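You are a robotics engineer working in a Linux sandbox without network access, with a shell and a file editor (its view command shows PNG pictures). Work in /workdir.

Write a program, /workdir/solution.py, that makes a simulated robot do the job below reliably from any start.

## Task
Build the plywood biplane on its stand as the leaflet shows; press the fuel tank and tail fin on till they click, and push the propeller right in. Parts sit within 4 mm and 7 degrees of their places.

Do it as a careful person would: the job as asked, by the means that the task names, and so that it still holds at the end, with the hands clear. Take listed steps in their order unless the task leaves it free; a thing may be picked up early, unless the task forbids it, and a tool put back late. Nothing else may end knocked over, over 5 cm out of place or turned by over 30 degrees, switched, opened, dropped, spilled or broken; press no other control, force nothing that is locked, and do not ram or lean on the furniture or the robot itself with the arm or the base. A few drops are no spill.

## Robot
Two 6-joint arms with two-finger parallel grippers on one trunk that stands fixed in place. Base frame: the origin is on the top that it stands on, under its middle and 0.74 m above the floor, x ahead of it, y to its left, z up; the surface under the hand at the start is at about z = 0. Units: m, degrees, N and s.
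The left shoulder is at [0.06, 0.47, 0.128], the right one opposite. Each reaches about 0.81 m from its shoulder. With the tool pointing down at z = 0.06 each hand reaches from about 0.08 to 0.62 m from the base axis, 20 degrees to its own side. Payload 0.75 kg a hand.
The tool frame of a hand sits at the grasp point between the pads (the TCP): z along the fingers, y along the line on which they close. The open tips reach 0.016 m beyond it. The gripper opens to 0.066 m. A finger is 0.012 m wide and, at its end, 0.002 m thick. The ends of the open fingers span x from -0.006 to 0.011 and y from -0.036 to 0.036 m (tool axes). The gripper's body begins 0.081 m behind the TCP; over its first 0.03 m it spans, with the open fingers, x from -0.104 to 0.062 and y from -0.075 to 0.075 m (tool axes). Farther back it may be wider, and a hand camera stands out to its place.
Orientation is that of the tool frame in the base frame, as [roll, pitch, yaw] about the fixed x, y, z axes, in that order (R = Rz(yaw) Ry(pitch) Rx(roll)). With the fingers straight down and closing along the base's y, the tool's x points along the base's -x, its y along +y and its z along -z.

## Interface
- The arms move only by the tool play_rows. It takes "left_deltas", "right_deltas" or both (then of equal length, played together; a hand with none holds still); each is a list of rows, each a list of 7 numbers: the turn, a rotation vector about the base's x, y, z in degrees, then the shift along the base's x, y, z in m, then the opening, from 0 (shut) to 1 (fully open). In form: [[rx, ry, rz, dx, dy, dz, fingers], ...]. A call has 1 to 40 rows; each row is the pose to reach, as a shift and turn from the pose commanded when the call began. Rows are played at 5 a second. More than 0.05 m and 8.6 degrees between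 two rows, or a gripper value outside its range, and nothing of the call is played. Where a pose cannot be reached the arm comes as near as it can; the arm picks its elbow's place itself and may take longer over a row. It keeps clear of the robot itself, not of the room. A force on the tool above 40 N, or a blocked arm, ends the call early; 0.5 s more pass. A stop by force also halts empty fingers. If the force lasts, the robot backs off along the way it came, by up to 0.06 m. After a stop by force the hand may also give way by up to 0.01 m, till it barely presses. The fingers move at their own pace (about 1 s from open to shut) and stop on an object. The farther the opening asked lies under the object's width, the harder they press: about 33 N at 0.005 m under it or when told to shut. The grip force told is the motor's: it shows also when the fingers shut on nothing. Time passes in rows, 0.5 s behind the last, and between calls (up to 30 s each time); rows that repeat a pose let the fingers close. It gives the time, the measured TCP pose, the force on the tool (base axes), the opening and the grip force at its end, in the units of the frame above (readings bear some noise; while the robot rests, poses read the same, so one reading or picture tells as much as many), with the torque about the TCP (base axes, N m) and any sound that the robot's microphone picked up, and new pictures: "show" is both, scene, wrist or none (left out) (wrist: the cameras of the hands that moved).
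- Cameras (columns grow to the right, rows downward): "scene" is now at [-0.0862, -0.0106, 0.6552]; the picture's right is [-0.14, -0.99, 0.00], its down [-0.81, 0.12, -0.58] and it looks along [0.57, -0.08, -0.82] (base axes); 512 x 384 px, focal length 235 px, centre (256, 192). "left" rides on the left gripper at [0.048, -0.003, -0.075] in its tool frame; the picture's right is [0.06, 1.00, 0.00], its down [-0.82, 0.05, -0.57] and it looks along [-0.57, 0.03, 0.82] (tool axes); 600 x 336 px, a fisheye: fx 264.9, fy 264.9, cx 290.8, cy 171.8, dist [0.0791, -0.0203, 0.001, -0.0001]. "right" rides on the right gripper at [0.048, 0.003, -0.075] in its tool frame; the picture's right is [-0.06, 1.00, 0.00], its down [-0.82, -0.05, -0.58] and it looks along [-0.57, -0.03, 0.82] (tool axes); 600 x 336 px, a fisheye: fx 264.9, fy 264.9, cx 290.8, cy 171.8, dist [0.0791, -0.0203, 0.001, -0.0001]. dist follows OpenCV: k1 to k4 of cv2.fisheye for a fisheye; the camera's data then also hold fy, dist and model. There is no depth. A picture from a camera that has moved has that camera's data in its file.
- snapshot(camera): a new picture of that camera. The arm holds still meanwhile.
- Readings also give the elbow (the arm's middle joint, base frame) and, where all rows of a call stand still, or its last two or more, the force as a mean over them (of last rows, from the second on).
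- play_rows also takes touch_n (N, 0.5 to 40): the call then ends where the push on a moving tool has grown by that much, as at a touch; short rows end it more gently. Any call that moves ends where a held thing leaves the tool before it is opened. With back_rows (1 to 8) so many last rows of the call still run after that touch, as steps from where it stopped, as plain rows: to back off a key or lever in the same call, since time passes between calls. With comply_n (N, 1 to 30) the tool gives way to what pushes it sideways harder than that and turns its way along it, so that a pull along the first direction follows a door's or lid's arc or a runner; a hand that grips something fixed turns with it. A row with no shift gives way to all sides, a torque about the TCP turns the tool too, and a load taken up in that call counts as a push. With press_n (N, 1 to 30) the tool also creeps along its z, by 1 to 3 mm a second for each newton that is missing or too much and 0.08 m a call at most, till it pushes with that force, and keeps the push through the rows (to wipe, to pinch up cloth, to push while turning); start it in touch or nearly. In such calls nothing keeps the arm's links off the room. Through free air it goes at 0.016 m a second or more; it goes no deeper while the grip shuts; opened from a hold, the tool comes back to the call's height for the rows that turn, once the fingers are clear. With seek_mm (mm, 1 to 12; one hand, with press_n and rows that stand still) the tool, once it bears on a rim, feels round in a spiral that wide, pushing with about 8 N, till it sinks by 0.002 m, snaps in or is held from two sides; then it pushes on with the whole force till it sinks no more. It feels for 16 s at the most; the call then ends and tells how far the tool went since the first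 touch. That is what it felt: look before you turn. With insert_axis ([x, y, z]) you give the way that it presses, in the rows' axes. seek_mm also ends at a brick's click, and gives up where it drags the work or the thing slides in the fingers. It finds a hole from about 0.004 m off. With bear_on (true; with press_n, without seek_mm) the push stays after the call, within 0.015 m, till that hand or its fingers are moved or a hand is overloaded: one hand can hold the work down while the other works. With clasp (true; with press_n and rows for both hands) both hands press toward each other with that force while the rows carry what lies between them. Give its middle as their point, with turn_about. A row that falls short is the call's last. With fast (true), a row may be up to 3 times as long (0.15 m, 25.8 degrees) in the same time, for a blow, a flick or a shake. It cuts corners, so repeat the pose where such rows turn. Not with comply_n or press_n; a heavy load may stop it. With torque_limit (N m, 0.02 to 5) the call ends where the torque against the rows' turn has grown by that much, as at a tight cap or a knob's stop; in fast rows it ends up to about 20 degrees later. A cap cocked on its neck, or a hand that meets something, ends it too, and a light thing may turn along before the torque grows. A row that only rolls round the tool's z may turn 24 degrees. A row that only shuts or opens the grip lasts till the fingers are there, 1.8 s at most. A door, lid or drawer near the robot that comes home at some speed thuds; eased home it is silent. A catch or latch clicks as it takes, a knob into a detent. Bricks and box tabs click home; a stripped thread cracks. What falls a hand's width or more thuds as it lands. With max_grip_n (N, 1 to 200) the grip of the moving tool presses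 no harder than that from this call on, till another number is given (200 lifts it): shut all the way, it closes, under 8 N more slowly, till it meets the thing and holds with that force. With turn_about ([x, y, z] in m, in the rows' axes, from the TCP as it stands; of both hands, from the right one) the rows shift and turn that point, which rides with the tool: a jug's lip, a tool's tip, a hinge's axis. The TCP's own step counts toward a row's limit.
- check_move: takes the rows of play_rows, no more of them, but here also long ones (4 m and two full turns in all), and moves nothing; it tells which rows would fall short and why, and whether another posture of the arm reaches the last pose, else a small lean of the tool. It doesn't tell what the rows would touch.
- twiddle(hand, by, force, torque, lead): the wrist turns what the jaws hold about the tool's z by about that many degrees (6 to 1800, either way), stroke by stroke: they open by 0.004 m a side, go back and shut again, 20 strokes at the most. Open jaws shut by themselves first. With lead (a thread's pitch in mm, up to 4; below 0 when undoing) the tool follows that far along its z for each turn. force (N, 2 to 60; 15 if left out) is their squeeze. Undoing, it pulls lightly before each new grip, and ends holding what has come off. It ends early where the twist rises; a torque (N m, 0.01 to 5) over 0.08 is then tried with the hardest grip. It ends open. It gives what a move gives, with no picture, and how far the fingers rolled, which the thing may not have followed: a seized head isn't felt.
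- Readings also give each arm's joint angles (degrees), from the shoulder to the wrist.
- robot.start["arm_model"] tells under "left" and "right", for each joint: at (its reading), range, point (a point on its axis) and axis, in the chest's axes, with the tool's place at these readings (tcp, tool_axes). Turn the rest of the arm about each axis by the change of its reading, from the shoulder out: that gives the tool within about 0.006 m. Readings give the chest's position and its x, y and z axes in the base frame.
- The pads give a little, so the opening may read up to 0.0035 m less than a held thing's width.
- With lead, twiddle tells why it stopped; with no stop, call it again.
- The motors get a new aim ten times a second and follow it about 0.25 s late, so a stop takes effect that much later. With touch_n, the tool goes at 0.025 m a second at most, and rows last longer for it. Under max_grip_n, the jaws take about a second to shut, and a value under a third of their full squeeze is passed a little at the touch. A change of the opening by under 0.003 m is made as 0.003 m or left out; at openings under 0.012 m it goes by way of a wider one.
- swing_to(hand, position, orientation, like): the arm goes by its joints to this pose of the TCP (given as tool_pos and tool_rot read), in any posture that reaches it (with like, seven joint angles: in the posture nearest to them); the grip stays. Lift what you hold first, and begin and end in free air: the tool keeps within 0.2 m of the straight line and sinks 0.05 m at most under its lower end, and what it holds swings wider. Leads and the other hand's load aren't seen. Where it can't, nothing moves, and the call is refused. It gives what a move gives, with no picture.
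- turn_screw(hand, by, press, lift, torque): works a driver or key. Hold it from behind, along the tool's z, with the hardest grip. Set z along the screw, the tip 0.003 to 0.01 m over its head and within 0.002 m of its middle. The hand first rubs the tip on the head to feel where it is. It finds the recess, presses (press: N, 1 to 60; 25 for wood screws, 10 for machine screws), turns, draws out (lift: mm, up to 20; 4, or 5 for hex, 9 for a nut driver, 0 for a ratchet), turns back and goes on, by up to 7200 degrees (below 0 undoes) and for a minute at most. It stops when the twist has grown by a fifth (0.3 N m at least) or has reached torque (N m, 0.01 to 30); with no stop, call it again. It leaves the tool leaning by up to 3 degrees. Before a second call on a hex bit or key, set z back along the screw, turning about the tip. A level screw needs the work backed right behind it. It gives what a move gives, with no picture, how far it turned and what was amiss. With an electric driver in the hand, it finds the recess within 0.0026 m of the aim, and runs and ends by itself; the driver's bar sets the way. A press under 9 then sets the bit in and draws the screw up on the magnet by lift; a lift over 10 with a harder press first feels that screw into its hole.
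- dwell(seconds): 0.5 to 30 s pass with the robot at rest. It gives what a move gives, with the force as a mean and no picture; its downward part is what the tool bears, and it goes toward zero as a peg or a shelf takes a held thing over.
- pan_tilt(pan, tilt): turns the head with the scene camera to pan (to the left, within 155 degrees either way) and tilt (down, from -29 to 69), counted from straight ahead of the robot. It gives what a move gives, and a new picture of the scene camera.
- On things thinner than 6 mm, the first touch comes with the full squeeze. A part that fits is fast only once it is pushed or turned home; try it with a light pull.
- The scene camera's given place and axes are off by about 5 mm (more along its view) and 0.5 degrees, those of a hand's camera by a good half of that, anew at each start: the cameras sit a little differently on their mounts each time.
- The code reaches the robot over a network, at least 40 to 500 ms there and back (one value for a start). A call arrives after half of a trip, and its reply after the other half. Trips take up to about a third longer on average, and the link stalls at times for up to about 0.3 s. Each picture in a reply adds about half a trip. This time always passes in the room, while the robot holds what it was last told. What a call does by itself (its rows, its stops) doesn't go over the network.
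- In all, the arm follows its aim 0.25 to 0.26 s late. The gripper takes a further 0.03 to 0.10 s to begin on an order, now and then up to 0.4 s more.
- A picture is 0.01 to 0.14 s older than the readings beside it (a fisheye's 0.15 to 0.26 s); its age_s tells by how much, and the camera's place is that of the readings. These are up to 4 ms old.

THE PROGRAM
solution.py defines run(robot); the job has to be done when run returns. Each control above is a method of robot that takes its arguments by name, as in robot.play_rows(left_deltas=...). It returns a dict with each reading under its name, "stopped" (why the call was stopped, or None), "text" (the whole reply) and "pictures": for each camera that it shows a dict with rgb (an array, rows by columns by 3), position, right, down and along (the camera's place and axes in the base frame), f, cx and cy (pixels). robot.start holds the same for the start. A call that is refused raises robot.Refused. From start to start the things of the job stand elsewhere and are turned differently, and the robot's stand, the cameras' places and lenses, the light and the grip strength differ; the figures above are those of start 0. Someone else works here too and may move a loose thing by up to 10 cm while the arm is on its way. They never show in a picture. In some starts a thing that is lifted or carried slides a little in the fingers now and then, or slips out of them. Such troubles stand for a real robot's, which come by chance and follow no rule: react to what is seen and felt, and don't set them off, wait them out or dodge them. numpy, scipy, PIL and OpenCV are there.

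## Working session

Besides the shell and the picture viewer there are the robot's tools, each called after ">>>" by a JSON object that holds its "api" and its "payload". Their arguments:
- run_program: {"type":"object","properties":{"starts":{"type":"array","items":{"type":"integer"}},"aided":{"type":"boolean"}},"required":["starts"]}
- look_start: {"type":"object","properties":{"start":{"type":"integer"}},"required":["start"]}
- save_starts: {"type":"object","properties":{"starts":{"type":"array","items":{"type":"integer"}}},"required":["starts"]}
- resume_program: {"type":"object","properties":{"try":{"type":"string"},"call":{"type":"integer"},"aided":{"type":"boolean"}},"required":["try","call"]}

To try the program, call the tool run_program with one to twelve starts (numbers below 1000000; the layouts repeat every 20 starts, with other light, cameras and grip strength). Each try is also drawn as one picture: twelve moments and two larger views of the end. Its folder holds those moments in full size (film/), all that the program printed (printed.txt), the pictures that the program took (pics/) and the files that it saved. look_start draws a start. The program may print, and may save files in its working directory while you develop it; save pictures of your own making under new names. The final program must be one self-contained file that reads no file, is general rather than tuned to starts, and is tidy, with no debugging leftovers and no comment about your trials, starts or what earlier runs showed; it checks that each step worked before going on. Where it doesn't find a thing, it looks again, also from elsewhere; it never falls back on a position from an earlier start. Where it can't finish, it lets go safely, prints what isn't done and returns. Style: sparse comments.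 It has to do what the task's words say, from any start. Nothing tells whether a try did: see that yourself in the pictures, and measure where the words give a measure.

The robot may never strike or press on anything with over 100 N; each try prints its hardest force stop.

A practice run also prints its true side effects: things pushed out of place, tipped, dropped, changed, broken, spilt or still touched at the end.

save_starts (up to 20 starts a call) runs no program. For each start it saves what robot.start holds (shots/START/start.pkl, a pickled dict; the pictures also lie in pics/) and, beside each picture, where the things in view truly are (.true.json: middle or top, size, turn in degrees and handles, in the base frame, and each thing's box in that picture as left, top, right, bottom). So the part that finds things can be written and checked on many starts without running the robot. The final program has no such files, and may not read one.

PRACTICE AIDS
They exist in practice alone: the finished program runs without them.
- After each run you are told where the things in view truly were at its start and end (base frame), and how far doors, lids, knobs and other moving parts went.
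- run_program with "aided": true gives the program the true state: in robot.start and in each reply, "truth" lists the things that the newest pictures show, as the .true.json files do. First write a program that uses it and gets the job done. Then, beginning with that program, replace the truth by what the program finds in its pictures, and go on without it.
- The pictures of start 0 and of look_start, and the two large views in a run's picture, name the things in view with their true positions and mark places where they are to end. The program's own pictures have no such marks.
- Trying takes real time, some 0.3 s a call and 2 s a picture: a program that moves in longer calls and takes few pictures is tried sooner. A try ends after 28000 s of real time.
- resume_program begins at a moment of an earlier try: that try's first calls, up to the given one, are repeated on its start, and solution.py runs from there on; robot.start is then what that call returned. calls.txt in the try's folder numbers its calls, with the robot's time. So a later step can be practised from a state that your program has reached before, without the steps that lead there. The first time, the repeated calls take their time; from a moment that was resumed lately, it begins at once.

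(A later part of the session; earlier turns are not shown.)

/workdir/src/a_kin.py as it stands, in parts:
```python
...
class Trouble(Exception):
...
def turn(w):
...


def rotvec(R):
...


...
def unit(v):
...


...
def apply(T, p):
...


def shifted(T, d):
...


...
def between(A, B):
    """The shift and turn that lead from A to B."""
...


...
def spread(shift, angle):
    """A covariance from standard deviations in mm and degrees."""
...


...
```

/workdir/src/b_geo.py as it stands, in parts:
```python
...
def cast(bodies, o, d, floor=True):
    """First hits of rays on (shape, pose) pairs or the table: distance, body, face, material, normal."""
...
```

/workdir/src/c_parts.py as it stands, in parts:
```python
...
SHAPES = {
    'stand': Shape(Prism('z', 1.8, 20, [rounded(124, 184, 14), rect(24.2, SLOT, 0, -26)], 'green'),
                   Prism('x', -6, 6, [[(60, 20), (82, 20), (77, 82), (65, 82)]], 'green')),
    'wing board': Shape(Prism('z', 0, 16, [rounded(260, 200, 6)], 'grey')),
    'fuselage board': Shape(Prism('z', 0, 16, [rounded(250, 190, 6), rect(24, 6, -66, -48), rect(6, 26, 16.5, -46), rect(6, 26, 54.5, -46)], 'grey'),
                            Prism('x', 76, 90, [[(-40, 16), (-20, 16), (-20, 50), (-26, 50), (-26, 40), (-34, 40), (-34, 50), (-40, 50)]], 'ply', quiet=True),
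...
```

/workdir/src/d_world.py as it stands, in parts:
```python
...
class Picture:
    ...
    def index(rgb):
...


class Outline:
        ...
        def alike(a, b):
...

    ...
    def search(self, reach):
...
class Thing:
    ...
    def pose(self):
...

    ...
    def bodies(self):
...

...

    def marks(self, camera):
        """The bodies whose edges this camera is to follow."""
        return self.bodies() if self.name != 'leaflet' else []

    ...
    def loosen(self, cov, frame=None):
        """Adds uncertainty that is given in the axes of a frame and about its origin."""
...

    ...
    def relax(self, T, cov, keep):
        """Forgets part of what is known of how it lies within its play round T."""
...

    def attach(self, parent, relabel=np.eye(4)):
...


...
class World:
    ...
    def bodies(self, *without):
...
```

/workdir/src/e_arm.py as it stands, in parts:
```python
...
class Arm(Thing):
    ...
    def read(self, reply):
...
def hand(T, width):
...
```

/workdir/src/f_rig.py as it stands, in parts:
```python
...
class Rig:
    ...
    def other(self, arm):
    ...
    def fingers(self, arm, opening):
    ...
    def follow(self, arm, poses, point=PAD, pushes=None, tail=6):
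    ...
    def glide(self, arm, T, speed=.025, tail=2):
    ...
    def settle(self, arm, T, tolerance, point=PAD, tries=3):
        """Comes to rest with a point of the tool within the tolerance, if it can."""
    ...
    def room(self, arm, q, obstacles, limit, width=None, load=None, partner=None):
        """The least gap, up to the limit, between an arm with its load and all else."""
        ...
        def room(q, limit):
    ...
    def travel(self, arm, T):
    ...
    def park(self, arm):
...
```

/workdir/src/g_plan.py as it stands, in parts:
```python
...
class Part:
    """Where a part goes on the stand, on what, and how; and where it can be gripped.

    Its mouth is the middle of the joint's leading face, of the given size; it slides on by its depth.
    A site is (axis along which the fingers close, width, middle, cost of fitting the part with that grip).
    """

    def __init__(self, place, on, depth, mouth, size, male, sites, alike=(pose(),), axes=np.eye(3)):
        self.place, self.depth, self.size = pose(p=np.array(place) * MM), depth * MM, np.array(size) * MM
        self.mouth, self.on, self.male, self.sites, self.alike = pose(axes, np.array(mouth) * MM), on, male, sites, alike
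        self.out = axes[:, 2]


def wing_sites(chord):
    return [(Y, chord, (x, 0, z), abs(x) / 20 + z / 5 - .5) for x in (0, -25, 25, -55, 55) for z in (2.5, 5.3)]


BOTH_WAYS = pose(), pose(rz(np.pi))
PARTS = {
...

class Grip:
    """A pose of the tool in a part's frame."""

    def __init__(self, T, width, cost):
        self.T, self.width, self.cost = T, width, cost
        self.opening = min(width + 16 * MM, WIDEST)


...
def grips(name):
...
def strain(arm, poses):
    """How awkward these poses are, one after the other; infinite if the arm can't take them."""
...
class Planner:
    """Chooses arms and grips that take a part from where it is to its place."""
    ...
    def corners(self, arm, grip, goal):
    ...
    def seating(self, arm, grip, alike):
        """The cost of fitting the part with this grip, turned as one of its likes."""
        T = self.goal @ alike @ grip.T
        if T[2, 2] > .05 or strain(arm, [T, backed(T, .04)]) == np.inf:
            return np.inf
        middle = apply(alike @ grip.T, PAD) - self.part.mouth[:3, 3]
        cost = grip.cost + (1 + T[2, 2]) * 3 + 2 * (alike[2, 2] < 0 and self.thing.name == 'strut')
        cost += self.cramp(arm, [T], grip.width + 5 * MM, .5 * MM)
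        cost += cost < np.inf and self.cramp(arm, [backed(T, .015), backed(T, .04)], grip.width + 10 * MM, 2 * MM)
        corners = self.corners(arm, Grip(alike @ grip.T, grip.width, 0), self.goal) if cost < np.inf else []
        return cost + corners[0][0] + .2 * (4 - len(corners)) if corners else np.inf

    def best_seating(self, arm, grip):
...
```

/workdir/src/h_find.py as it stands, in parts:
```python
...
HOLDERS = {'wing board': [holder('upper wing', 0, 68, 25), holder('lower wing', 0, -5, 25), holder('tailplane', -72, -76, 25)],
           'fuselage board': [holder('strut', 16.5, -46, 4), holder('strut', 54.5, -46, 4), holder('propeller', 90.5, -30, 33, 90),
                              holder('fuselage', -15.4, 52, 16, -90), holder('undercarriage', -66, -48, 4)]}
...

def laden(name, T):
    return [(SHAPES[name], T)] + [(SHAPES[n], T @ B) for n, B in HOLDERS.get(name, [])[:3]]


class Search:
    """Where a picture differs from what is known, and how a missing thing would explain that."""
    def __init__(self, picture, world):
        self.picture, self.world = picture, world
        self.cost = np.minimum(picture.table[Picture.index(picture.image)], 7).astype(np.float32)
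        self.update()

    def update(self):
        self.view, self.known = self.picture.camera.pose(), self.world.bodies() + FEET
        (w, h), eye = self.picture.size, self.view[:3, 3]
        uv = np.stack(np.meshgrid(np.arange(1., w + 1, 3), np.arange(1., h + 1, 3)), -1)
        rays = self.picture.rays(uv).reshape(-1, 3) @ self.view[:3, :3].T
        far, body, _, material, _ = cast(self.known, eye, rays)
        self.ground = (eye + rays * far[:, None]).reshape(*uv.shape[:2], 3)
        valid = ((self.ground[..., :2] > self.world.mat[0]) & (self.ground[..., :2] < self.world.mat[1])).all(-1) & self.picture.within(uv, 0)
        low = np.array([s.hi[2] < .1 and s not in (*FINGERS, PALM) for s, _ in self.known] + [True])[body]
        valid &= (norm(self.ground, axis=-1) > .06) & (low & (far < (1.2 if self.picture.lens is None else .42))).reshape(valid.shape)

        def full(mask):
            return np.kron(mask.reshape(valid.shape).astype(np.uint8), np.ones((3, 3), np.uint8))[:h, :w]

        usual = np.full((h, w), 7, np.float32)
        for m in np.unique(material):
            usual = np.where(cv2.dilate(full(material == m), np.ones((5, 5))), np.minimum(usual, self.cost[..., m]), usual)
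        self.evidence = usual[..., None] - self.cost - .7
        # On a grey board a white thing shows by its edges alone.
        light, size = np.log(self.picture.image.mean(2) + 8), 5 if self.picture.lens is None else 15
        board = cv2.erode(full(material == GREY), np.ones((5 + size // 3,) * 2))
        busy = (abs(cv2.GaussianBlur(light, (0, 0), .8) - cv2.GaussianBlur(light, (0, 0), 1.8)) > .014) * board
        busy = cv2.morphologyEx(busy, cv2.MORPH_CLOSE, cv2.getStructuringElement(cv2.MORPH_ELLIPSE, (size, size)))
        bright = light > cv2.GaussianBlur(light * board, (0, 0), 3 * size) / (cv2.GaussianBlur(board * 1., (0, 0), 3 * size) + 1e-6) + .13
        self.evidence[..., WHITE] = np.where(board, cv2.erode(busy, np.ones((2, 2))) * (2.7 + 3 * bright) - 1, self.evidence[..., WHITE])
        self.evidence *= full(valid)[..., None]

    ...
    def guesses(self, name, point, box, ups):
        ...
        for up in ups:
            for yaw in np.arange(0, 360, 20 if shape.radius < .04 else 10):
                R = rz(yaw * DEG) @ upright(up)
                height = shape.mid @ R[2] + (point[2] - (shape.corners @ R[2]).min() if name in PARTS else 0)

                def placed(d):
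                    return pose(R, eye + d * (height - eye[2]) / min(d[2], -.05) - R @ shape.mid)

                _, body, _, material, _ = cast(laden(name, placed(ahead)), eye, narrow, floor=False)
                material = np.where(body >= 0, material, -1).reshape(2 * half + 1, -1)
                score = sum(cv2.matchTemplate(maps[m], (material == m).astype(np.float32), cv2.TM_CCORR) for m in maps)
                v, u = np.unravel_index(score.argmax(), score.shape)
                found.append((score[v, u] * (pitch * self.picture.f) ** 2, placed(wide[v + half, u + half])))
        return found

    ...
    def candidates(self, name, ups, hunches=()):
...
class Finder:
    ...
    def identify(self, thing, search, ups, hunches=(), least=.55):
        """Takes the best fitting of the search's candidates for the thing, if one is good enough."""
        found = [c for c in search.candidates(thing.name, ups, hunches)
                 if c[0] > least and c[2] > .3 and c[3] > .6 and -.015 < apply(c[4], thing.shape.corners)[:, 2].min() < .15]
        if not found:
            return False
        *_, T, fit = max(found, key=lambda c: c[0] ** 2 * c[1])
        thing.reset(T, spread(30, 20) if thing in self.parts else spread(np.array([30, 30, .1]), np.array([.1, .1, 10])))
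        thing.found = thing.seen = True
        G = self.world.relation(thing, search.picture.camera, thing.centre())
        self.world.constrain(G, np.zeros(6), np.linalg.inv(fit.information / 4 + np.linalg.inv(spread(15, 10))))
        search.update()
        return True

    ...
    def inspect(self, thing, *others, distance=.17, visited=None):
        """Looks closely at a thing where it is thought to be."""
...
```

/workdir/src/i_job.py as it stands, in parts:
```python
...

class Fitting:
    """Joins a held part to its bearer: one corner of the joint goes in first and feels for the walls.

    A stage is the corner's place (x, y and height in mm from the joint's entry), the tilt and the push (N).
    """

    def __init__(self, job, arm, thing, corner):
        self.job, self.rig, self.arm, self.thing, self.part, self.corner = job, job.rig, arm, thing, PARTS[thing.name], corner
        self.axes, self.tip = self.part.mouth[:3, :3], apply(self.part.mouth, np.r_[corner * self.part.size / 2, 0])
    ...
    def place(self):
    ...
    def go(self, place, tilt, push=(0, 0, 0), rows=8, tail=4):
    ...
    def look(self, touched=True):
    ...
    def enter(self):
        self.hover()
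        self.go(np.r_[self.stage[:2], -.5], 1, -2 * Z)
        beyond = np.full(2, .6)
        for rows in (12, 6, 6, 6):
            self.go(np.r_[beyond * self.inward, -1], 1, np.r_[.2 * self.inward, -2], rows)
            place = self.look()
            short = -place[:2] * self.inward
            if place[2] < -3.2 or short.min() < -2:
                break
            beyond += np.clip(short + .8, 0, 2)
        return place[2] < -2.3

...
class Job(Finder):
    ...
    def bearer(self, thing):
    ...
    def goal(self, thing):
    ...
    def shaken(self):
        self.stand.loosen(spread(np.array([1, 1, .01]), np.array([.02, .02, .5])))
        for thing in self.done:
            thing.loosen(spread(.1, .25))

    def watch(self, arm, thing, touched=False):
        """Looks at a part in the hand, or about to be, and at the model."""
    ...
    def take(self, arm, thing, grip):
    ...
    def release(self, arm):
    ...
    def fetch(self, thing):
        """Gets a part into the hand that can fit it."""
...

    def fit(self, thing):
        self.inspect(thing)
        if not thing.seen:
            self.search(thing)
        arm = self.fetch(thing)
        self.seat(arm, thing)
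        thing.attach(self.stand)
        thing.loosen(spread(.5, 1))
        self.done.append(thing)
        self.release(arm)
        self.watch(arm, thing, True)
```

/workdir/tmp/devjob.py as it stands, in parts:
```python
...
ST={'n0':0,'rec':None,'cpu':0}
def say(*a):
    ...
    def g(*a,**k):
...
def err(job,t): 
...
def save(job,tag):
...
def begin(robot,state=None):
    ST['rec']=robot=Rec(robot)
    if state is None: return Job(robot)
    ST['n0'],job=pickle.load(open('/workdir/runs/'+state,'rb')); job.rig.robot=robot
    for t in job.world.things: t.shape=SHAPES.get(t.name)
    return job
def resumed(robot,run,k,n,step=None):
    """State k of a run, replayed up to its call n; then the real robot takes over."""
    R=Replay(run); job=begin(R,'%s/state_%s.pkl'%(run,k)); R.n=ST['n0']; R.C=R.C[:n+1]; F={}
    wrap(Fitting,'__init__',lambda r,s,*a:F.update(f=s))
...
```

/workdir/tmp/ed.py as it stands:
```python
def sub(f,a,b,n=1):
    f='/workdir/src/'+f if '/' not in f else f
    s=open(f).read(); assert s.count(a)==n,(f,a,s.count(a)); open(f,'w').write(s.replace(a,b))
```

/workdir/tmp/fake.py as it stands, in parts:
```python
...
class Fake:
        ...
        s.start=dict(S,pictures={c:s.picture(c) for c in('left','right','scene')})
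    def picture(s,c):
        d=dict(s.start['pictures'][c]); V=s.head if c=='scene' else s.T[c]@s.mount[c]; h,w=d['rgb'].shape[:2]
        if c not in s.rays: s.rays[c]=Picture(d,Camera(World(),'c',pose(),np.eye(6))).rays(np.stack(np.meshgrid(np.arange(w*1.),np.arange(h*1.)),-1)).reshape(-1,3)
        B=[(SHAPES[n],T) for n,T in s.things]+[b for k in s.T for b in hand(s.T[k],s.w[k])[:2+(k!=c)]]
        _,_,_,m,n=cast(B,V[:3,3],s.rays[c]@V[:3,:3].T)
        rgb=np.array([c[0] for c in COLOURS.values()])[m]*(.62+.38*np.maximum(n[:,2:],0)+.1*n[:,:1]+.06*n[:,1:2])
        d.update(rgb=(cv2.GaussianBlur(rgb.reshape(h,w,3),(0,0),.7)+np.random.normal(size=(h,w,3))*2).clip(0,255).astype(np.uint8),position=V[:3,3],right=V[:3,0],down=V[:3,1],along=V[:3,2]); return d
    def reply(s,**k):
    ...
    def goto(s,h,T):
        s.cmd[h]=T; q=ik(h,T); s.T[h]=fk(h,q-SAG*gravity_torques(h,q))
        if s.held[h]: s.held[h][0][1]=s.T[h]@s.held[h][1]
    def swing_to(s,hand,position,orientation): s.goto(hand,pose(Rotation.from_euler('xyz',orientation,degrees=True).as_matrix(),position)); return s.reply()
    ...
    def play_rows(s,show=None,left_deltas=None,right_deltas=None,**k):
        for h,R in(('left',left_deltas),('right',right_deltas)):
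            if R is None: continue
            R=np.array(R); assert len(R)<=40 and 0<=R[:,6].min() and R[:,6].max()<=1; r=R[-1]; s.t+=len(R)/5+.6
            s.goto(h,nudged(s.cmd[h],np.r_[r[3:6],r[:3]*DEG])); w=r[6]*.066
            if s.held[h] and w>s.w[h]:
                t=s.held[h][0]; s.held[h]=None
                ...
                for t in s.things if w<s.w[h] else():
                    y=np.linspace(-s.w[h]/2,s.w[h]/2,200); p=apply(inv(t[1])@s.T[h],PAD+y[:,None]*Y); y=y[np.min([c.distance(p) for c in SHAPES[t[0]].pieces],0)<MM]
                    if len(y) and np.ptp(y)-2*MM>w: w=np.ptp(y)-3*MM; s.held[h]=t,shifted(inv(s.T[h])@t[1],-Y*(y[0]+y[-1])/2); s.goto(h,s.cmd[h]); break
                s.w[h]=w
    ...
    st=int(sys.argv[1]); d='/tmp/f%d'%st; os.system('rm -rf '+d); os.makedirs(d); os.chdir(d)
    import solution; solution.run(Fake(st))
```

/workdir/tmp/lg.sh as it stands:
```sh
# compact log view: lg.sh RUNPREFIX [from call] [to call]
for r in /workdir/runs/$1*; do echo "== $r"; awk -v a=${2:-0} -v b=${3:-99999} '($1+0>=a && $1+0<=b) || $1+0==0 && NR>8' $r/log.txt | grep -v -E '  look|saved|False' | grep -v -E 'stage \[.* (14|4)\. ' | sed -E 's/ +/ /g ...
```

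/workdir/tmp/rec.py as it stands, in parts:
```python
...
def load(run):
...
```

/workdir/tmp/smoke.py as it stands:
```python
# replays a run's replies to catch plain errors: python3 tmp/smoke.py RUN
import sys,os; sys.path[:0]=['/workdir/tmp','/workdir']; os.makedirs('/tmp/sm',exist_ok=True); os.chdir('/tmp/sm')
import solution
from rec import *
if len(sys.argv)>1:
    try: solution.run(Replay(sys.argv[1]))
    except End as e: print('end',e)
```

```bash
cd /workdir; python3 - <<'E'
import sys; sys.path.insert(0,'tmp')
from ed import sub
sub('i_job.py','''            if place[2] < -3.2 or short.min() < -2:''','''            if place[2] < (-2.3 if short.max() < .7 else -3.4) or short.min() < -2:''')
sub('i_job.py','''        for thing in self.done:
            thing.loosen(spread(.1, .25))
''','''        for thing in self.done:
            thing.relax(inv(thing.parent.place) @ thing.place, LOOSENESS, .7)
''')
sub('i_job.py','''class Fitting:''','''LOOSENESS = spread(np.array([.2, .2, .3]), np.array([.5, 1.1, .6]))


class Fitting:''')
sub('i_job.py','''    def fit(self, thing):''','''    def poking(self, point, way, axes, width, arms):
        """An arm, and a pose in which its fingertips, open along one of the axes, can press on a point."""
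        options, obstacles = [], self.world.bodies(*self.rig.arms)
        for arm, axis, sign, lean in itertools.product(arms, axes, (1, -1), range(-60, 61, 15)):
            approach = turn(axis * lean * DEG) @ way
            R = np.c_[np.cross(axis * sign, approach), axis * sign, approach]
            tip = np.array([4 + 4.9 * np.sign(np.round(R[:, 0] @ way, 2)), 0, 16]) * MM
            T = pose(R, point - R @ tip)
            options.append((strain(arm, [T, shifted(T, -.03 * way)]) + abs(lean) / 15, arm, T, tip))
        for cost, arm, T, tip in sorted(options, key=lambda o: o[0]):
            if cost < np.inf and all(self.rig.room(arm, ik(arm.side, shifted(T, -back * way)), obstacles, .004, width) > .002 for back in (.004, .03)):
                return arm, T, tip
        raise Trouble('no way to press')

    def press(self, thing, point, axes, width, forces):
        """Presses down on a point of a thing with the fingertips, harder each time, till it clicks."""
        rig, frame, clicks = self.rig, thing.pose(), self.rig.clicks
        arm, T, tip = self.poking(apply(frame, np.array(point) * MM), -Z, [unit(np.cross(np.cross(Z, frame[:3, :3] @ a), Z)) for a in axes], width * MM, rig.arms)

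        def target(height=0.):
            return shifted(T, apply(thing.pose(), np.array(point) * MM) - apply(T, tip) + height * Z)

        rig.park(rig.other(arm))
        rig.travel(arm, target(.03))
        self.watch(arm, thing, True)
        rig.fingers(arm, width * MM)
        rig.glide(arm, target(.008), tail=4)
        rig.look(arm, thing)
        rig.settle(arm, target(.003), MM, tip, 2)
        for before, force in zip([0, *forces], forces):
            rig.follow(arm, [target()] * 8, tip, np.outer(np.linspace(before, force, 8), -Z), 4)
            if rig.clicks > clicks:
                break
        rig.follow(arm, [target()] * 6, tip, np.outer(np.linspace(force, 0, 6), -Z), 0)
        rig.glide(arm, target(.03))
        self.watch(arm, thing, True)

    def fit(self, thing):''')
sub('i_job.py','''        thing.attach(self.stand)
        thing.loosen(spread(.5, 1))
        self.done.append(thing)''','''        thing.attach(self.bearer(thing))
        thing.loosen(spread(.5, 1))
        self.done.append(thing)''')
sub('/workdir/tmp/devjob.py','''    for t in job.world.things: t.shape=SHAPES.get(t.name)
''','''    for t in job.world.things: t.shape=SHAPES.get(t.name)
    job.rig.__dict__.setdefault('clicks',0)
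    for t in job.done:
        if t.parent is not job.bearer(t): t.attach(job.bearer(t))
''')
E
cat >> tmp/devjob.py <<'E'
def tru(job,names=('lower wing','fuselage','wing strut','upper wing')):
    T=ST['rec'].truth or []
    return ' '.join('%s z%s t%d'%(t['name'][:3],[round(z*1e3) for z in t['foot_top_z']],t['tilt']) for n in names for t in T if t['name']==n)
def errs(job,P): return ' '.join('%s%s'%(p.name[:2],err(job,p)[[0,2,4,5]]) for p in P)
E
cat > solution.py <<'E'
import sys; sys.path[:0]=['/workdir/tmp']
from devjob import *
def run(robot):
    job=begin(robot,'020_start7/state_5.pkl'); rig=job.rig; P=job.parts; S=job.stand; t=P[5]; rng=np.random.default_rng(0)
    def see(a,tag,th):
        job.watch(a,th,True); say('SEE',tag,errs(job,P[:6]),'|',tru(job))
    try:
        see(rig.arms[1],'start',P[2])
        job.press(P[2],(0,9,25.7),[X,Y],0,[10]); say('SEE levelled',errs(job,P[:5]),'|',tru(job))
        job.inspect(t); a=job.fetch(t)
        pl=Planner(rig,t,job.goal(t)); t.attach(a,inv(pl.best_seating(a,Grip(inv(t.T),a.grip.width,0))[1])); grip=Grip(inv(t.T),a.grip.width,0)
        for _,c in pl.corners(a,grip,job.goal(t)):
            f=Fitting(job,a,t,c)
            if f.enter(): break
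            f.go([0,0,10],0)
        x,y,z=f.place(); f.stage[:3]=x,y,z; f.go([x/2,y/2,z-.5],0,np.r_[.1*f.inward,-2],rows=10); f.look(); save(job,'pylon')
        def mv(rows,tail=4):
            G=P[1].pose()@inv(P[1].place)@t.place; G=S.pose()@pose(rz(rotvec((inv(S.pose())@G)[:3,:3])[2]),t.place[:3,3])
            rig.follow(a,[G@pose(turn(np.array(r[3:6])*DEG),np.array(r[:3])*MM)@inv(t.T) for r in rows],apply(t.T,np.zeros(3)),[-Z*r[6] for r in rows],tail)
        for trial in range(7):
            mv([[0,0,9,0,0,0,0]]*5,8); see(a,'above',t)
            mv(np.linspace([0,0,9,0,0,0,0],[0,0,5,0,0,0,1],6),6); see(a,'down',t)
            t.attach(P[2]); t.loosen(spread(np.array([.5,.5,2]),1.5)); job.release(a); see(a,'released',t)
            for F in (8,20):
                if 'upp z[118, 124]' in tru(job): break
                job.press(t,(0,0,6),[X],22,[F]); say('SEE pressed',F,errs(job,P[:6]),'|',tru(job))
            if 'upp z[118, 124]' not in tru(job): save(job,'stuck%d'%trial)
            rig.park(rig.other(a)); job.take(a,t,min(grips(t.name),key=lambda g:norm(between(g.T,grip.T)*[1,1,1,.02,.02,.02]))); job.watch(a,t,True)
    except Exception: say(traceback.format_exc()); print(traceback.format_exc()[-300:])
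E
export OMP_NUM_THREADS=1; python3 tmp/smoke.py; ls runs/020_start7/state*; grep saved runs/020_start0/log.txt
```

```text
runs/020_start7/state_0.pkl
runs/020_start7/state_1.pkl
runs/020_start7/state_2.pkl
runs/020_start7/state_3.pkl
runs/020_start7/state_4.pkl
runs/020_start7/state_5.pkl
51 0 saved 0 call 51
90 0 saved 1 call 90
124 0 saved 2 call 124
158 0 saved 3 call 158
186 0 saved 4 call 186
223 0 saved 5 call 223
259 0 saved 6 call 259
```

```bash
cd /workdir; python3 - <<'E'
import sys; sys.path.insert(0,'tmp')
from ed import sub
sub('/workdir/tmp/fake.py','''    import solution; solution.run(Fake(st))''','''    import solution; F=Fake(st)
    if len(sys.argv)>2:
        job=pickle.load(open('/workdir/runs/'+sys.argv[2],'rb'))[1]; TH=[t for t in job.world.things if t.name in SHAPES and t.found]
        F.things=[[t.name,t.pose()] for t in TH]
        for a in job.rig.arms:
            h=a.side; F.T[h]=a.tool; F.cmd[h]=a.tool if a.command is None else a.command; F.w[h]=a.width; F.mount[h]=a.camera.T
            if a.held: F.held[h]=F.things[TH.index(a.held)],a.held.T
        F.bias={a.side:a.bias for a in job.rig.arms}
    solution.run(F)''')
s=open('/workdir/tmp/fake.py').read()
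s=s.replace("V=s.head if c=='scene' else s.T[c]@s.mount[c]","V=s.head if c=='scene' else s.true(c)@s.mount[c]").replace("hand(s.T[k],s.w[k])","hand(s.true(k),s.w[k])")
s=s.replace("s.held[h][0][1]=s.T[h]@s.held[h][1]","s.held[h][0][1]=s.true(h)@s.held[h][1]").replace("apply(inv(t[1])@s.T[h],","apply(inv(t[1])@s.true(h),").replace("shifted(inv(s.T[h])@t[1]","shifted(inv(s.true(h))@t[1]")
s=s.replace("    def picture(s,c):","    bias={'left':0,'right':0}\n    def true(s,h): return fk(h,ik(h,s.T[h])+s.bias[h])\n    def picture(s,c):")
s=s.replace("d.update(rgb=(cv2","V=s.head if c=='scene' else s.T[c]@s.mount[c]\n        d.update(rgb=(cv2")
open('/workdir/tmp/fake.py','w').write(s)
E
export OMP_NUM_THREADS=1; sed -i 's/range(7)/range(1)/' solution.py; time python3 tmp/fake.py 7 020_start7/state_5.pkl; grep -v "  look" /tmp/f7/log.txt | cut -c1-200; sed -i 's/range(1)/range(6)/' solution.py
```

```text
dir/solution.py", line 6, in see
    job.watch(a,th,True); say('SEE',tag,errs(job,P[:6]),'|',tru(job))
    ~~~~~~~~~^^^^^^^^^^^
  File "/workdir/src/i_job.py", line 109, in watch
    raise Trouble('the %s is not where it should be' % thing.name)
a_kin.Trouble: the fuselage is not where it should be

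189 0 Traceback (most recent call last):
  File "/workdir/solution.py", line 8, in run
    see(rig.arms[1],'start',P[2])
    ~~~^^^^^^^^^^^^^^^^^^^^^^^^^^
  File "/workdir/solution.py", line 6, in see
    job.watch(a,th,True); say('SEE',tag,errs(job,P[:6]),'|',tru(job))
    ~~~~~~~~~^^^^^^^^^^^
  File "/workdir/src/i_job.py", line 109, in watch
    raise Trouble('the %s is not where it should be' % thing.name)
a_kin.Trouble: the fuselage is not where it should be

real	0m1.138s
user	0m1.028s
sys	0m0.080s
```

```bash
cd /workdir; export OMP_NUM_THREADS=1; sed -i "s/see(rig.arms\[1\],'start',P\[2\])/see(rig.arms[1],'start',P[4])/; s/range(6)/range(1)/" solution.py; time python3 tmp/fake.py 7 020_start7/state_5.pkl; grep -v "  look" /tmp/f7/log.txt | cut -c1-200; sed -i 's/range(1)/range(6)/' solution.py
```

```text
^^^^^^^^^^^^^^^^^^^^^^^^^^^^^^^^^^^^^^^^^^^^^^^^^^^^^^^^^
  File "/workdir/tmp/devjob.py", line 14, in g
    r=f(*a,**k)
  File "/workdir/src/i_job.py", line 125, in take
    raise Trouble('the fingers did not close on the %s' % thing.name)
a_kin.Trouble: the fingers did not close on the upper wing

189 0 SEE start un[-0.3 -0.1 -0.2 -0.5] lo[-0.4  0.  -0.3 -0.5] fu[-0.3  0.3  0.  -0.5] st[-0.4 -2.9 -0.  -1.1] st[-0.3 -1.3  0.7 -0.2] up[-46.8 -92.8  -0.5 -58.8] | 
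200 0 SEE levelled un[-0.3 -0.  -0.2 -0.6] lo[-0.4  0.  -0.1 -0.5] fu[ 0.1  0.4  0.4 -0.7] st[-0.9 -2.3 -0.4 -0.7] st[-0.2 -0.4  0.5 -0.4] | 
203 0  plan upper wing 0.3 [('left', 48, [0.0, 0.0, 3.0], [0.0, 0.0, -1.0])]
211 43  took upper wing w 46.5 [-0.  0. -0.  0.  0. -0.]
213 0  plan upper wing 0.2 [('left', 48, [-0.0, -0.0, 2.0], [0.0, 0.0, -1.0])]
215 0    stage [-2.6  2.6 14.   1.   0.   0.   0. ] read [-2.4  2.6 22.1] seen [-2.4  2.6 21.7] rot [ 0.1  0.  -0. ] S [285.5  16.3]
217 0    stage [-2.6  2.6 14.   1.   0.   0.   0. ] read [-2.5  2.6 14. ] seen [-2.4  2.6 13.9] rot [-0. -0. -0.] S [285.5  16.3]
219 0    stage [-2.6  2.6  4.   1.   0.   0.   0. ] read [-2.5  2.6  4.1] seen [-2.5  2.5  4. ] rot [ 0. -0.  0.] S [285.5  16.3]
222 0    stage [ 0.6 -0.6 -1.   1.   0.2 -0.2 -2. ] read [ 0.1 -0.5 -5.2] seen [ 0.1 -0.4 -5.3] rot [ 0.2  0.5 -0. ] S [285.5  16.2]
224 0    stage [ 0.1 -0.2 -5.8  0.   0.1 -0.1 -2. ] read [-0.1 -0.2 -9.6] seen [ -0.2  -0.3 -10.1] rot [0.4 0.2 0. ] S [285.4  16.2]
224 0 saved pylon call 36
226 0 SEE above un[-0.2  0.1 -0.2 -0.4] lo[-0.2  0.1 -0.1 -0.4] fu[ 0.2  0.5  0.4 -0.7] st[-0.5 -0.5 -0.2 -0.4] st[-0.2 -0.2  0.1 -0.3] up[-0.   9.1 -0.  -0.4] | 
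228 0 SEE down un[-0.1  0.  -0.1 -0.4] lo[-0.2 -0.   0.5 -0.4] fu[ 0.2  0.4  0.4 -0.7] st[-0.5 -1.4 -0.3 -0.5] st[ 0.1  0.6  0.7 -0.4] up[-0.1  2.8  0.2 -0.3] | 
232 0 SEE released un[-0.2  0.1 -0.2 -0.3] lo[-0.2  0.   0.3 -0.4] fu[ 0.2  0.4  0.4 -0.7] st[-0.5 -0.8 -0.3 -0.4] st[-0.   0.4  0.4 -0.3] up[0.  0.5 0.2 0. ] | 
243 0 SEE pressed 8 un[-0.2  0.  -0.2 -0.5] lo[-0.3 -0.   0.3 -0.6] fu[ 0.2  0.3  0.3 -0.7] st[-1.4 -1.  -1.6 -1. ] st[-0.1  0.4  0.4 -0.3] up[ 0.1 -0.1 -0.   0. ] | 
252 0 SEE pressed 20 un[-0.2  0.  -0.3 -0.5] lo[-0.4 -0.1 -0.  -0.6] fu[ 0.2  0.3  0.4 -0.6] st[-1.7 -0.7 -1.7 -1.1] st[-0.3 -0.   0.4 -0.4] up[ 0.  -0.1  0.   0.1] | 
252 0 saved stuck0 call 64
261 130 Traceback (most recent call last):
  File "/workdir/solution.py", line 28, in run
    rig.park(rig.other(a)); job.take(a,t,min(grips(t.name),key=lambda g:norm(between(g.T,grip.T)*[1,1,1,.02,.02,.02]))); job.watch(a,t,True)
                            ~~~~~~~~^^^^^^^^^^^^^^^^^^^^^^^^^^^^^^^^^^^^^^^^^^^^^^^^^^^^^^^^^^^^^^^^^^^^^^^^^^^^^^^^^^^
  File "/workdir/tmp/devjob.py", line 14, in g
    r=f(*a,**k)
  File "/workdir/src/i_job.py", line 125, in take
    raise Trouble('the fingers did not close on the %s' % thing.name)
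a_kin.Trouble: the fingers did not close on the upper wing

real	0m9.535s
user	0m8.675s
sys	0m0.867s
```

>>> {"api": "resume_program", "payload": {"try": "020_start7", "call": 188, "aided": true}}

```text
start 7: the program ran to its end; ended at 687 s after 147 calls; force stops 0; side effects: plane upper is still touched; picture: runs/022_start7/film.png
truly, at the start (base frame, m): biplane stand middle [0.286, 0.019, 0.041], turned -26.0 degrees; undercarriage middle [0.305, -0.179, 0.04], turned -93.0 degrees; lower wing middle [0.333, 0.362, 0.028], turned -85.0 degrees; fuselage middle [0.402, -0.235, 0.051], turned 177.0 degrees; wing strut middle [0.303, -0.261, 0.036], turned -93.0 degrees; wing strut middle [0.3, -0.299, 0.036], turned -93.0 degrees; upper wing middle [0.406, 0.369, 0.028], turned -85.0 degrees; tailplane middle [0.256, 0.427, 0.028], turned -85.0 degrees; propeller middle [0.314, -0.336, 0.043], turned -3.0 degrees; fuel tank middle [0.191, 0.33, 0.007], turned 93.0 degrees; tail fin middle [0.155, 0.189, 0.006], turned 44.0 degrees; wing parts board middle [0.338, 0.363, 0.013], turned -85.0 degrees; fuselage parts board middle [0.349, -0.248, 0.025], turned -93.0 degrees; biplane leaflet middle [0.596, 0.088, 0.133], turned -92.0 degrees
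truly, at the end (base frame, m): biplane stand middle [0.285, 0.017, 0.041], turned -26.0 degrees; undercarriage middle [0.274, -0.006, 0.043], turned -26.0 degrees; lower wing middle [0.274, -0.006, 0.063], turned -26.0 degrees; fuselage middle [0.287, 0.02, 0.101], turned -26.0 degrees; wing strut middle [0.344, -0.04, 0.092], turned -26.0 degrees; wing strut middle [0.204, 0.028, 0.092], turned -26.0 degrees; upper wing middle [0.274, -0.006, 0.121], turned -26.0 degrees; tailplane middle [0.256, 0.427, 0.028], turned -85.0 degrees; propeller middle [0.314, -0.336, 0.043], turned -3.0 degrees; fuel tank middle [0.191, 0.33, 0.007], turned 93.0 degrees; tail fin middle [0.155, 0.189, 0.006], turned 44.0 degrees; fuselage parts board middle [0.349, -0.248, 0.025], turned -93.0 degrees; biplane leaflet middle [0.596, 0.088, 0.133], turned -92.0 degrees; wing parts board middle [0.338, 0.363, 0.013], turned -85.0 degrees
```

```bash
cd /workdir; grep -v "  look" runs/022_start7/log.txt | sed -E 's/ +/ /g; s/\[ /[/g; s/ \]/]/g; s/un\[[^]]*\] //; s/^([0-9]+) 0 /\1 /' | cut -c1-250
```

```text
189 SEE start lo[-0. 0.3 -0.1 -0.4] fu[0.3 0.4 0.4 -0.5] st[0. -3. 0.2 -1.] st[-0.6 -0.6 -0.7 -0.3] up[-46.8 -92.8 -0.5 -58.8] | low z[60, 66] t0 fus z[66, 136] t0 win z[60, 124] t0 win z[60, 124] t0 upp z[25, 31] t0
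201 SEE levelled lo[0.2 -0.1 -0.1 -0.3] fu[0.4 0. -0.1 -0.3] st[0.8 -1. 0.7 -0.7] st[-0.2 -0.7 -0.5 -0.3] | low z[60, 66] t0 fus z[66, 136] t0 win z[60, 124] t0 win z[60, 124] t0 upp z[25, 31] t0
204 plan upper wing 0.3 [('left', 48, [0.0, 0.0, 3.0], [0.0, 0.0, -1.0])]
212 466 took upper wing w 46.8 [0.2 -0. 0.4 0.3 0.1 -0.3]
214 plan upper wing 0.2 [('left', 48, [1.0, -0.0, 2.0], [0.0, 0.0, -1.0])]
216 stage [-2.6 2.6 14. 1. 0. 0. 0.] read [-1.1 3.1 26.8] seen [-1.8 3.1 26.7] rot [-0.7 -0.1 0.3] S [285.1 16.3]
218 stage [-2.6 2.6 14. 1. 0. 0. 0.] read [-0.9 2.4 15.7] seen [-1. 2.3 15.8] rot [-0.4 -0.2 0.1] S [285.2 16.3]
220 stage [-2.6 2.6 4. 1. 0. 0. 0.] read [-2.9 2.9 5.9] seen [-3.2 3. 5.8] rot [-0.1 0.2 0.] S [285.2 16.3]
223 stage [0.6 -0.6 -1. 1. 0.2 -0.2 -2.] read [1. -0.5 -0.6] seen [-2. 3.9 -1.4] rot [-2.3 -1.8 0.] S [285.2 16.3]
225 stage [2.6 -2.6 -1. 1. 0.2 -0.2 -2.] read [2.6 -2.8 -3.6] seen [0.5 -0.4 -5.] rot [-1.4 -2. -0.1] S [285.1 16.2]
227 stage [0.2 -0.2 -5.5 0. 0.1 -0.1 -2.] read [0.7 -1.3 -11.8] seen [0.1 -0.1 -12.4] rot [0.3 0.7 -0.] S [285.3 15.9]
227 saved pylon call 39
229 SEE above lo[-0. 0. -0.1 -0.1] fu[0.1 0.4 0.1 -0.1] st[0.1 -0.1 0.1 -0.2] st[-0.2 -0.2 -0.2 -0.1] up[0.1 6.6 0.1 -0.2] | low z[60, 66] t0 fus z[65, 137] t1 win z[60, 124] t0 win z[60, 124] t0 upp z[124, 131] t1
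231 SEE down lo[-0.3 0.2 -0.4 -0.1] fu[-0.6 0.3 -0.5 -0.2] st[-0.4 0.5 -0.2 -0.2] st[-0.6 -0.4 -0.4 -0.1] up[-1.2 4.1 0.3 -0.] | low z[60, 66] t1 fus z[66, 136] t0 win z[60, 124] t1 win z[60, 124] t1 upp z[121, 129] t1
235 SEE released lo[-0.1 -0. -0.3 -0.2] fu[-0.1 0. -0.1 0.2] st[-0.6 0.3 -0.9 -0.2] st[-0.3 -0.5 -0.4 -0.2] up[-0.3 0.3 0.2 0.3] | low z[60, 66] t0 fus z[66, 136] t0 win z[60, 124] t0 win z[60, 124] t0 upp z[118, 124] t0
244 528 took upper wing w 46.8 [0.8 -0. -0.6 0.4 0. 0.1]
247 SEE above lo[0.1 0.2 0.1 0.3] fu[1.7 0.5 2.8 0.2] st[-0.2 0. -0.5 0.3] st[0.1 0.3 0.1 0.3] up[1.9 10.3 -0. 0.2] | low z[59, 66] t0 fus z[66, 137] t3 win z[59, 124] t0 win z[60, 124] t0 upp z[127, 135] t1
249 SEE down lo[-0.1 0.1 -0.2 0.1] fu[0.3 0.3 0.7 0.] st[-0.5 0.3 -0.6 0.1] st[-0.2 -0.2 -0.2 0.1] up[0.4 6.4 0.3 0.5] | low z[59, 67] t0 fus z[66, 136] t1 win z[59, 124] t2 win z[60, 124] t1 upp z[123, 131] t1
253 SEE released lo[0.1 -0. 0.1 0.] fu[0.1 0.1 -0. 0.2] st[-0. -0.1 -0.1 0.] st[0.1 0.1 0.1 0.] up[-0.3 0.9 0.3 0.] | low z[60, 66] t0 fus z[66, 136] t0 win z[60, 124] t0 win z[60, 124] t0 upp z[118, 124] t0
262 560 took upper wing w 46.8 [-0.5 0. -1.3 -0.1 -0.1 0.1]
265 SEE above lo[-0. -0. 0.1 0.1] fu[-0.1 0.1 -0.1 0.2] st[-0.1 -0.1 -0. 0.1] st[-0. 0.1 0.1 0.1] up[-0. 7. -0. -0.1] | low z[60, 66] t0 fus z[66, 137] t0 win z[60, 124] t0 win z[60, 124] t0 upp z[124, 131] t1
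267 SEE down lo[-0. 0. 0.5 0.] fu[-0.3 0.2 -0.3 0.2] st[0.1 -0.8 0.3 0.] st[0.2 0.7 0.5 0.] up[-0.4 1.6 0.2 0.] | low z[60, 66] t0 fus z[66, 136] t0 win z[60, 124] t0 win z[60, 124] t0 upp z[118, 126] t1
271 SEE released lo[0. -0. 0.4 -0.] fu[-0. 0.1 0. 0.2] st[0.1 -0.7 0.3 -0.] st[0.2 0.6 0.4 -0.] up[0. 0.4 0.2 0.] | low z[60, 66] t0 fus z[66, 136] t0 win z[60, 124] t0 win z[60, 124] t0 upp z[118, 124] t0
280 591 took upper wing w 46.8 [0.8 0. 2. -0.3 -0.3 -0.1]
283 SEE above lo[0. 0.2 0.5 -0.2] fu[-0.1 0.3 -0.3 -0.2] st[0.1 -0.5 0.2 -0.2] st[0.3 0.8 0.5 -0.2] up[-0.4 5.8 0.4 -0.2] | low z[59, 66] t1 fus z[66, 136] t0 win z[60, 124] t1 win z[60, 124] t1 upp z[122, 132] t2
285 SEE down lo[0.1 0. 0.4 -0.2] fu[0.3 0.3 0.2 -0.2] st[0.1 -0.5 0. -0.3] st[0.3 0.5 0.4 -0.2] up[0.2 0. 0.2 -0.1] | low z[59, 67] t1 fus z[65, 137] t1 win z[59, 124] t1 win z[60, 125] t1 upp z[117, 125] t1
289 SEE released lo[0.1 0.1 0.3 0.1] fu[0.1 0.2 -0. 0.1] st[0.5 -0.3 0.6 0.1] st[0.3 0.4 0.3 0.1] up[-0.3 0.1 -0. 0.1] | low z[60, 66] t0 fus z[66, 136] t0 win z[60, 124] t0 win z[60, 124] t1 upp z[118, 124] t0
298 623 took upper wing w 46.8 [0.6 0.1 0.6 -0.1 0. 0.]
301 SEE above lo[0.1 0.1 0.1 0.2] fu[0.5 0.3 0.9 0.1] st[-0.1 -0.1 -0.3 0.] st[0.1 0.3 0.1 0.2] up[1. 7.3 -0.1 -0.1] | low z[60, 66] t0 fus z[66, 137] t1 win z[60, 124] t0 win z[60, 124] t0 upp z[125, 132] t1
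303 SEE down lo[-0.1 0. -0. -0.] fu[-0.3 0.1 -0.5 -0.1] st[-0.2 0.1 -0.3 -0.1] st[-0.1 -0. -0. -0.] up[-0.9 1.3 0.4 0.1] | low z[60, 66] t0 fus z[66, 136] t0 win z[60, 124] t1 win z[60, 124] t0 upp z[118, 127] t1
307 SEE released lo[-0.1 0. -0.4 -0.1] fu[-0.2 0.1 -0.1 0.1] st[-0.4 0.7 -0.6 -0.2] st[-0.3 -0.6 -0.4 -0.1] up[-0.3 0.6 0.1 0.1] | low z[60, 66] t0 fus z[66, 136] t0 win z[60, 124] t0 win z[60, 124] t0 upp z[118, 124] t0
316 654 took upper wing w 46.8 [-0.2 -0. -2.1 0. 0. 0.]
319 SEE above lo[-0.2 0.3 -0.7 -0.1] fu[-0.4 0.3 -0.3 -0.1] st[-0.6 1.2 -0.8 -0.1] st[-0.6 -0.7 -0.7 -0.1] up[-1. 8.1 0.1 -0.1] | low z[60, 66] t1 fus z[66, 136] t0 win z[60, 124] t1 win z[60, 124] t1 upp z[125, 133] t1
321 SEE down lo[-0.3 0.4 -0.6 -0.1] fu[-0.7 0.5 -0.7 -0.] st[-0.6 1.3 -0.7 -0.1] st[-0.6 -0.4 -0.6 -0.1] up[-1.3 3.7 0.2 0.1] | low z[59, 66] t2 fus z[66, 137] t0 win z[59, 124] t2 win z[59, 124] t2 upp z[120, 129] t1
325 SEE released lo[-0.2 0.1 -0.8 0.1] fu[-0.3 0.2 -0.2 0.2] st[-0.7 1.2 -1. -0.] st[-0.5 -0.9 -0.8 0.1] up[-0.8 0.6 0.1 0.1] | low z[60, 66] t0 fus z[66, 136] t0 win z[60, 124] t0 win z[60, 124] t0 upp z[118, 124] t0
334 686 took upper wing w 46.8 [-0.3 0. -1.3 0.1 0.1 0.1]
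```

```bash
cd /workdir; grep "  look" runs/020_start0/log.txt | sed -n '28,200p' | awk 'NR%7==0' | cut -c1-200
```

```text
84 0   look *stand:0.98/61 wing :1.00/27 fusel:1.00/68 *under:0.82/299 fin:0.95/43
105 0   look *stand:0.96/156 *lower:0.80/195 fusel:0.79/24
120 0   look *stand:0.95/129 fusel:0.99/39 under:0.66/56 *lower:0.85/161 fusel:0.88/23
143 0   look *stand:0.96/49 wing :0.99/48 fusel:1.00/82 lower:0.82/177 *fusel:0.82/238
161 0   look stand:0.97/95 wing :0.94/15 fusel:0.99/160 under:0.81/23 lower:0.73/36 fusel:0.85/96 *strut:0.96/129 strut:0.97/120 prope:0.83/26
180 0   look *stand:0.00/0 wing :1.00/32 lower:0.59/173 fusel:0.73/156 *strut:0.71/99 tank:1.00/45
202 0   look *stand:0.96/58 wing :1.00/47 lower:0.94/70 fusel:0.92/182 strut:0.93/113 *strut:0.94/181 fin:0.82/26
217 0   look *stand:0.91/68 wing :1.00/28 lower:0.28/96 fusel:0.57/214 strut:0.82/74 *strut:0.91/176 fin:0.79/21
240 0   look *stand:0.93/13 fusel:0.97/12 fusel:0.92/114 *upper:0.74/206 prope:0.92/12
255 0   look *stand:0.83/53 fusel:0.97/16 fusel:0.91/268 *upper:0.95/168 prope:0.98/13
277 0   look *stand:0.98/30 wing :0.83/29 fusel:0.99/62 fusel:0.87/94 strut:0.79/33 strut:0.85/13 upper:0.93/200 *tank:0.78/99
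292 0   look *stand:0.92/30 wing :1.00/23 fusel:1.00/38 lower:0.80/125 fusel:0.91/120 strut:0.67/24 strut:0.79/30 upper:0.66/302 *tank:0.85/98 prope:0.87/13
308 0   look *stand:0.86/14 fusel:1.00/78 lower:0.81/124 fusel:0.84/92 strut:0.78/29 strut:0.54/40 upper:0.74/305 *tank:0.74/106 prope:0.95/13
323 0   look *stand:0.96/30 wing :0.69/31 fusel:0.99/64 fusel:0.78/101 strut:0.81/21 strut:0.77/27 upper:0.91/209 *tank:0.69/104
338 0   look *stand:0.97/29 wing :1.00/26 fusel:1.00/35 lower:0.74/68 fusel:0.95/111 strut:0.75/15 strut:0.78/31 upper:0.77/308 *tank:0.84/95 prope:0.90/18
354 0   look *stand:0.89/13 fusel:0.99/77 lower:0.79/113 fusel:0.82/82 strut:0.61/17 strut:0.67/41 upper:0.74/303 *tank:0.72/103 prope:0.94/16
```

```bash
cd /workdir; python3 - <<'E'
import sys; sys.path.insert(0,'tmp')
from ed import sub
# parts table: press spots, flips
sub('g_plan.py','''    A site is (axis along which the fingers close, width, middle, cost of fitting the part with that grip).
    """

    def __init__(self, place, on, depth, mouth, size, male, sites, alike=(pose(),), axes=np.eye(3)):
        self.place, self.depth, self.size = pose(p=np.array(place) * MM), depth * MM, np.array(size) * MM
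        self.mouth, self.on, self.male, self.sites, self.alike = pose(axes, np.array(mouth) * MM), on, male, sites, alike
        self.out = axes[:, 2]
''','''    A site is (axis along which the fingers close, width, middle, cost of fitting the part with that grip).
    Its spot is (point, axes along which the fingertips may be open, opening) for pressing it down.
    """

    def __init__(self, place, on, depth, mouth, size, male, spot, sites, alike=(pose(),), axes=np.eye(3)):
        self.place, self.depth, self.size = pose(p=np.array(place) * MM), depth * MM, np.array(size) * MM
        self.mouth, self.on, self.male, self.sites, self.alike = pose(axes, np.array(mouth) * MM), on, male, sites, alike
        self.out, self.spot = axes[:, 2], spot
''')
s=open('src/g_plan.py').read()
a=s.index('BOTH_WAYS = '); b=s.index('class Grip')
s=s[:a]+'''def likes(height=None, ends=True):
    """The turns that leave a part looking the same: end for end, and upside down."""
    return [A @ B for A in (pose(), pose(rz(np.pi)))[:1 + ends] for B in [pose()] + ([pose(ry(np.pi), height * MM * Z)] if height else [])]


PARTS = {
    'undercarriage': Part((0, -26, 8), 'stand', 12, (0, 0, 0), (24, 6), True, ((0, 0, 71), (X, Y), 0),
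                          [(X, 6, (0, 0, 60), 0), (Y, 20, (0, 0, 60), .5), (X, 30, (0, 0, 49), .3), (Y, 36, (0, 0, 49), .3),
                           (Y, 6, (0, 0, 20), 1), (Y, 6, (23, 0, 30), 2), (Y, 6, (-23, 0, 30), 2)], likes()),
    'lower wing': Part((0, -26, 60), 'undercarriage', 19, (0, 0, 0), (6, 19), False, ((0, 0, 6), (X,), 18), wing_sites(42), likes(6)),
    'fuselage': Part((0, 2.9, 66), 'undercarriage', 13, (0, -28.9, 0), (6, 19), False, ((0, 9, 25.7), (X, Y), 0),
                     [(X, 18.5, (0, y, z), abs(y + 25) / 25) for y, z in ((-62, 22), (-29, 24), (-10, 22), (10, 17), (35, 20))] + [(X, 6, (0, -28.9, 46), .7)]),
    'strut': Part((78, -26, 60), 'lower wing', 6, (0, 0, 0), (6, 25), True, ((0, 0, 64), (Y,), 0),
                  [(X, 6, (0, 0, 54), .5), (Y, 36, (0, 0, 52), .3), (X, 6, (0, 0, 32), 0), (Y, 36, (0, 0, 12), .3), (X, 6, (0, 0, 10), 3)], likes(64)),
    'upper wing': Part((0, -26, 118), 'fuselage', 18, (0, 0, 0), (6, 19), False, ((0, 0, 6), (X,), 22), wing_sites(48), likes(6)),
    'tank': Part((0, -26, 124), 'fuselage', 12, (0, 0, 0), (6, 19), False, ((0, 0, 12.8), (Y,), 26),
                 [(X, 20, (0, y, z), abs(y) / 9) for y in (0, -9, 9) for z in (4.3, 8.5)] + [(Y, 36, (0, 0, z), .3) for z in (4.3, 8.5)]
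                 + [(Z, 12.8, (0, y, 6.4), 9) for y in (-12, 12)], likes(12.8)),
    'tailplane': Part((0, 71, 91.7), 'fuselage', 18, (0, 0, 0), (6, 15), False, ((0, 0, 6), (X,), 16),
                      [(Y, 34, (0, 0, z), 0) for z in (.7, 5.3)] + [(Z, 6, (x, 9, 3), 3) for x in (-28, 28)], likes(6, False)),
    'fin': Part((0, 72.2, 97.7), 'fuselage', 12, (0, -1.2, 0), (6, 15), False, ((0, 5.5, 41.8), (Y,), 0),
                [(X, 6, (0, 2, 21.5), 0), (Y, 28, (0, -1.2, 8.5), .3), (X, 16, (0, -1.2, 8.5), .3), (X, 6, (0, 7, 33), 1)]),
    'propeller': Part((0, -75, 75), 'fuselage', 22, (0, 17, 10), (5, 5), True, None,
                      [(Y, 6, (x, -8.5, 10), abs(x) / 12 - 1.5) for x in (-19, 19, -32, 32)] + [(Z, 16, (x, -8.5, 10), 1) for x in (-22, 22)]
                      + [(Z, 15, (0, -12.5, 10), 1)], likes(20, False), rx(np.pi / 2)),
}
SNAPPING = 'tank', 'fin'


'''+s[b:]
s=s.replace('''[(Y, chord, (x, 0, z), abs(x) / 20 + z / 5 - .5) for x in (0, -25, 25, -55, 55) for z in (2.5, 5.3)]''','''[(Y, chord, (x, 0, z), abs(x) / 20 + abs(z - 3) / 4) for x in (0, -25, 25, -55, 55) for z in (.7, 3, 5.3)]''')
s=s.replace("2 * (alike[2, 2] < 0 and self.thing.name == 'strut')","2 * (alike[2, 2] < 0)")
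open('src/g_plan.py','w').write(s)

# search with a cargo
sub('h_find.py','''def laden(name, T):
    return [(SHAPES[name], T)] + [(SHAPES[n], T @ B) for n, B in HOLDERS.get(name, [])[:3]]


''','')
sub('h_find.py','''        self.picture, self.world = picture, world
''','''        self.picture, self.world, self.cargo = picture, world, []
''')
sub('h_find.py','''    def update(self):''','''    def laden(self, name, T):
        return [(SHAPES[name], T)] + [(shape, T @ B) for shape, B in self.cargo]

    def update(self):''')
s=open('src/h_find.py').read()
s=s.replace(' laden(name',' self.laden(name').replace('cast(laden(','cast(self.laden(').replace('def self.laden','def laden')
open('src/h_find.py','w').write(s)
sub('h_find.py','''        found = [c for c in search.candidates(thing.name, ups, hunches)''','''        search.cargo = [(p.shape, inv(thing.pose()) @ p.pose()) for p in self.parts if p.found and p.on(thing)]
        if not thing.T[:3, 3].any():
            search.cargo = [(SHAPES[name], T) for name, T in HOLDERS.get(thing.name, [])[:3]]
        found = [c for c in search.candidates(thing.name, ups, hunches)''')
sub('d_world.py','''    def marks(self, camera):
        """The bodies''','''    def on(self, other):
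        return self.parent is not None and (self.parent is other or self.parent.on(other))

    def marks(self, camera):
        """The bodies''')
E
grep -n "laden" src/*.py | cut -c1-160; sed -n '/    def blobs/,/    def guesses/p' src/h_find.py | head -5
```

```text
src/h_find.py:46:    def laden(self, name, T):
src/h_find.py:108:                for s, _ in self.laden(name, pose()) for m in s.materials}
src/h_find.py:118:                _, body, _, material, _ = cast(self.laden(name, placed(ahead)), eye, narrow, floor=False)
src/h_find.py:127:        own = self.laden(name, T)
src/h_find.py:143:            corners = np.vstack([apply(B, s.corners) for s, B in self.laden(name, T)])
src/h_find.py:155:                fit = Fit(self.picture, self.laden(name, T), self.known, centre, cov)
    def blobs(self, shape):
        main = [m for m in shape.materials if MATERIALS[m] not in ('dark', 'edge')]
        worth = (self.evidence[..., shape.materials].max(-1) > 1.5).astype(np.uint8)
        count, labels, boxes, middles = cv2.connectedComponentsWithStats(cv2.morphologyEx(worth, cv2.MORPH_CLOSE, np.ones((3, 3))))
        strength = np.maximum(self.evidence[..., main].max(-1).ravel() - 1.5, 0)
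```

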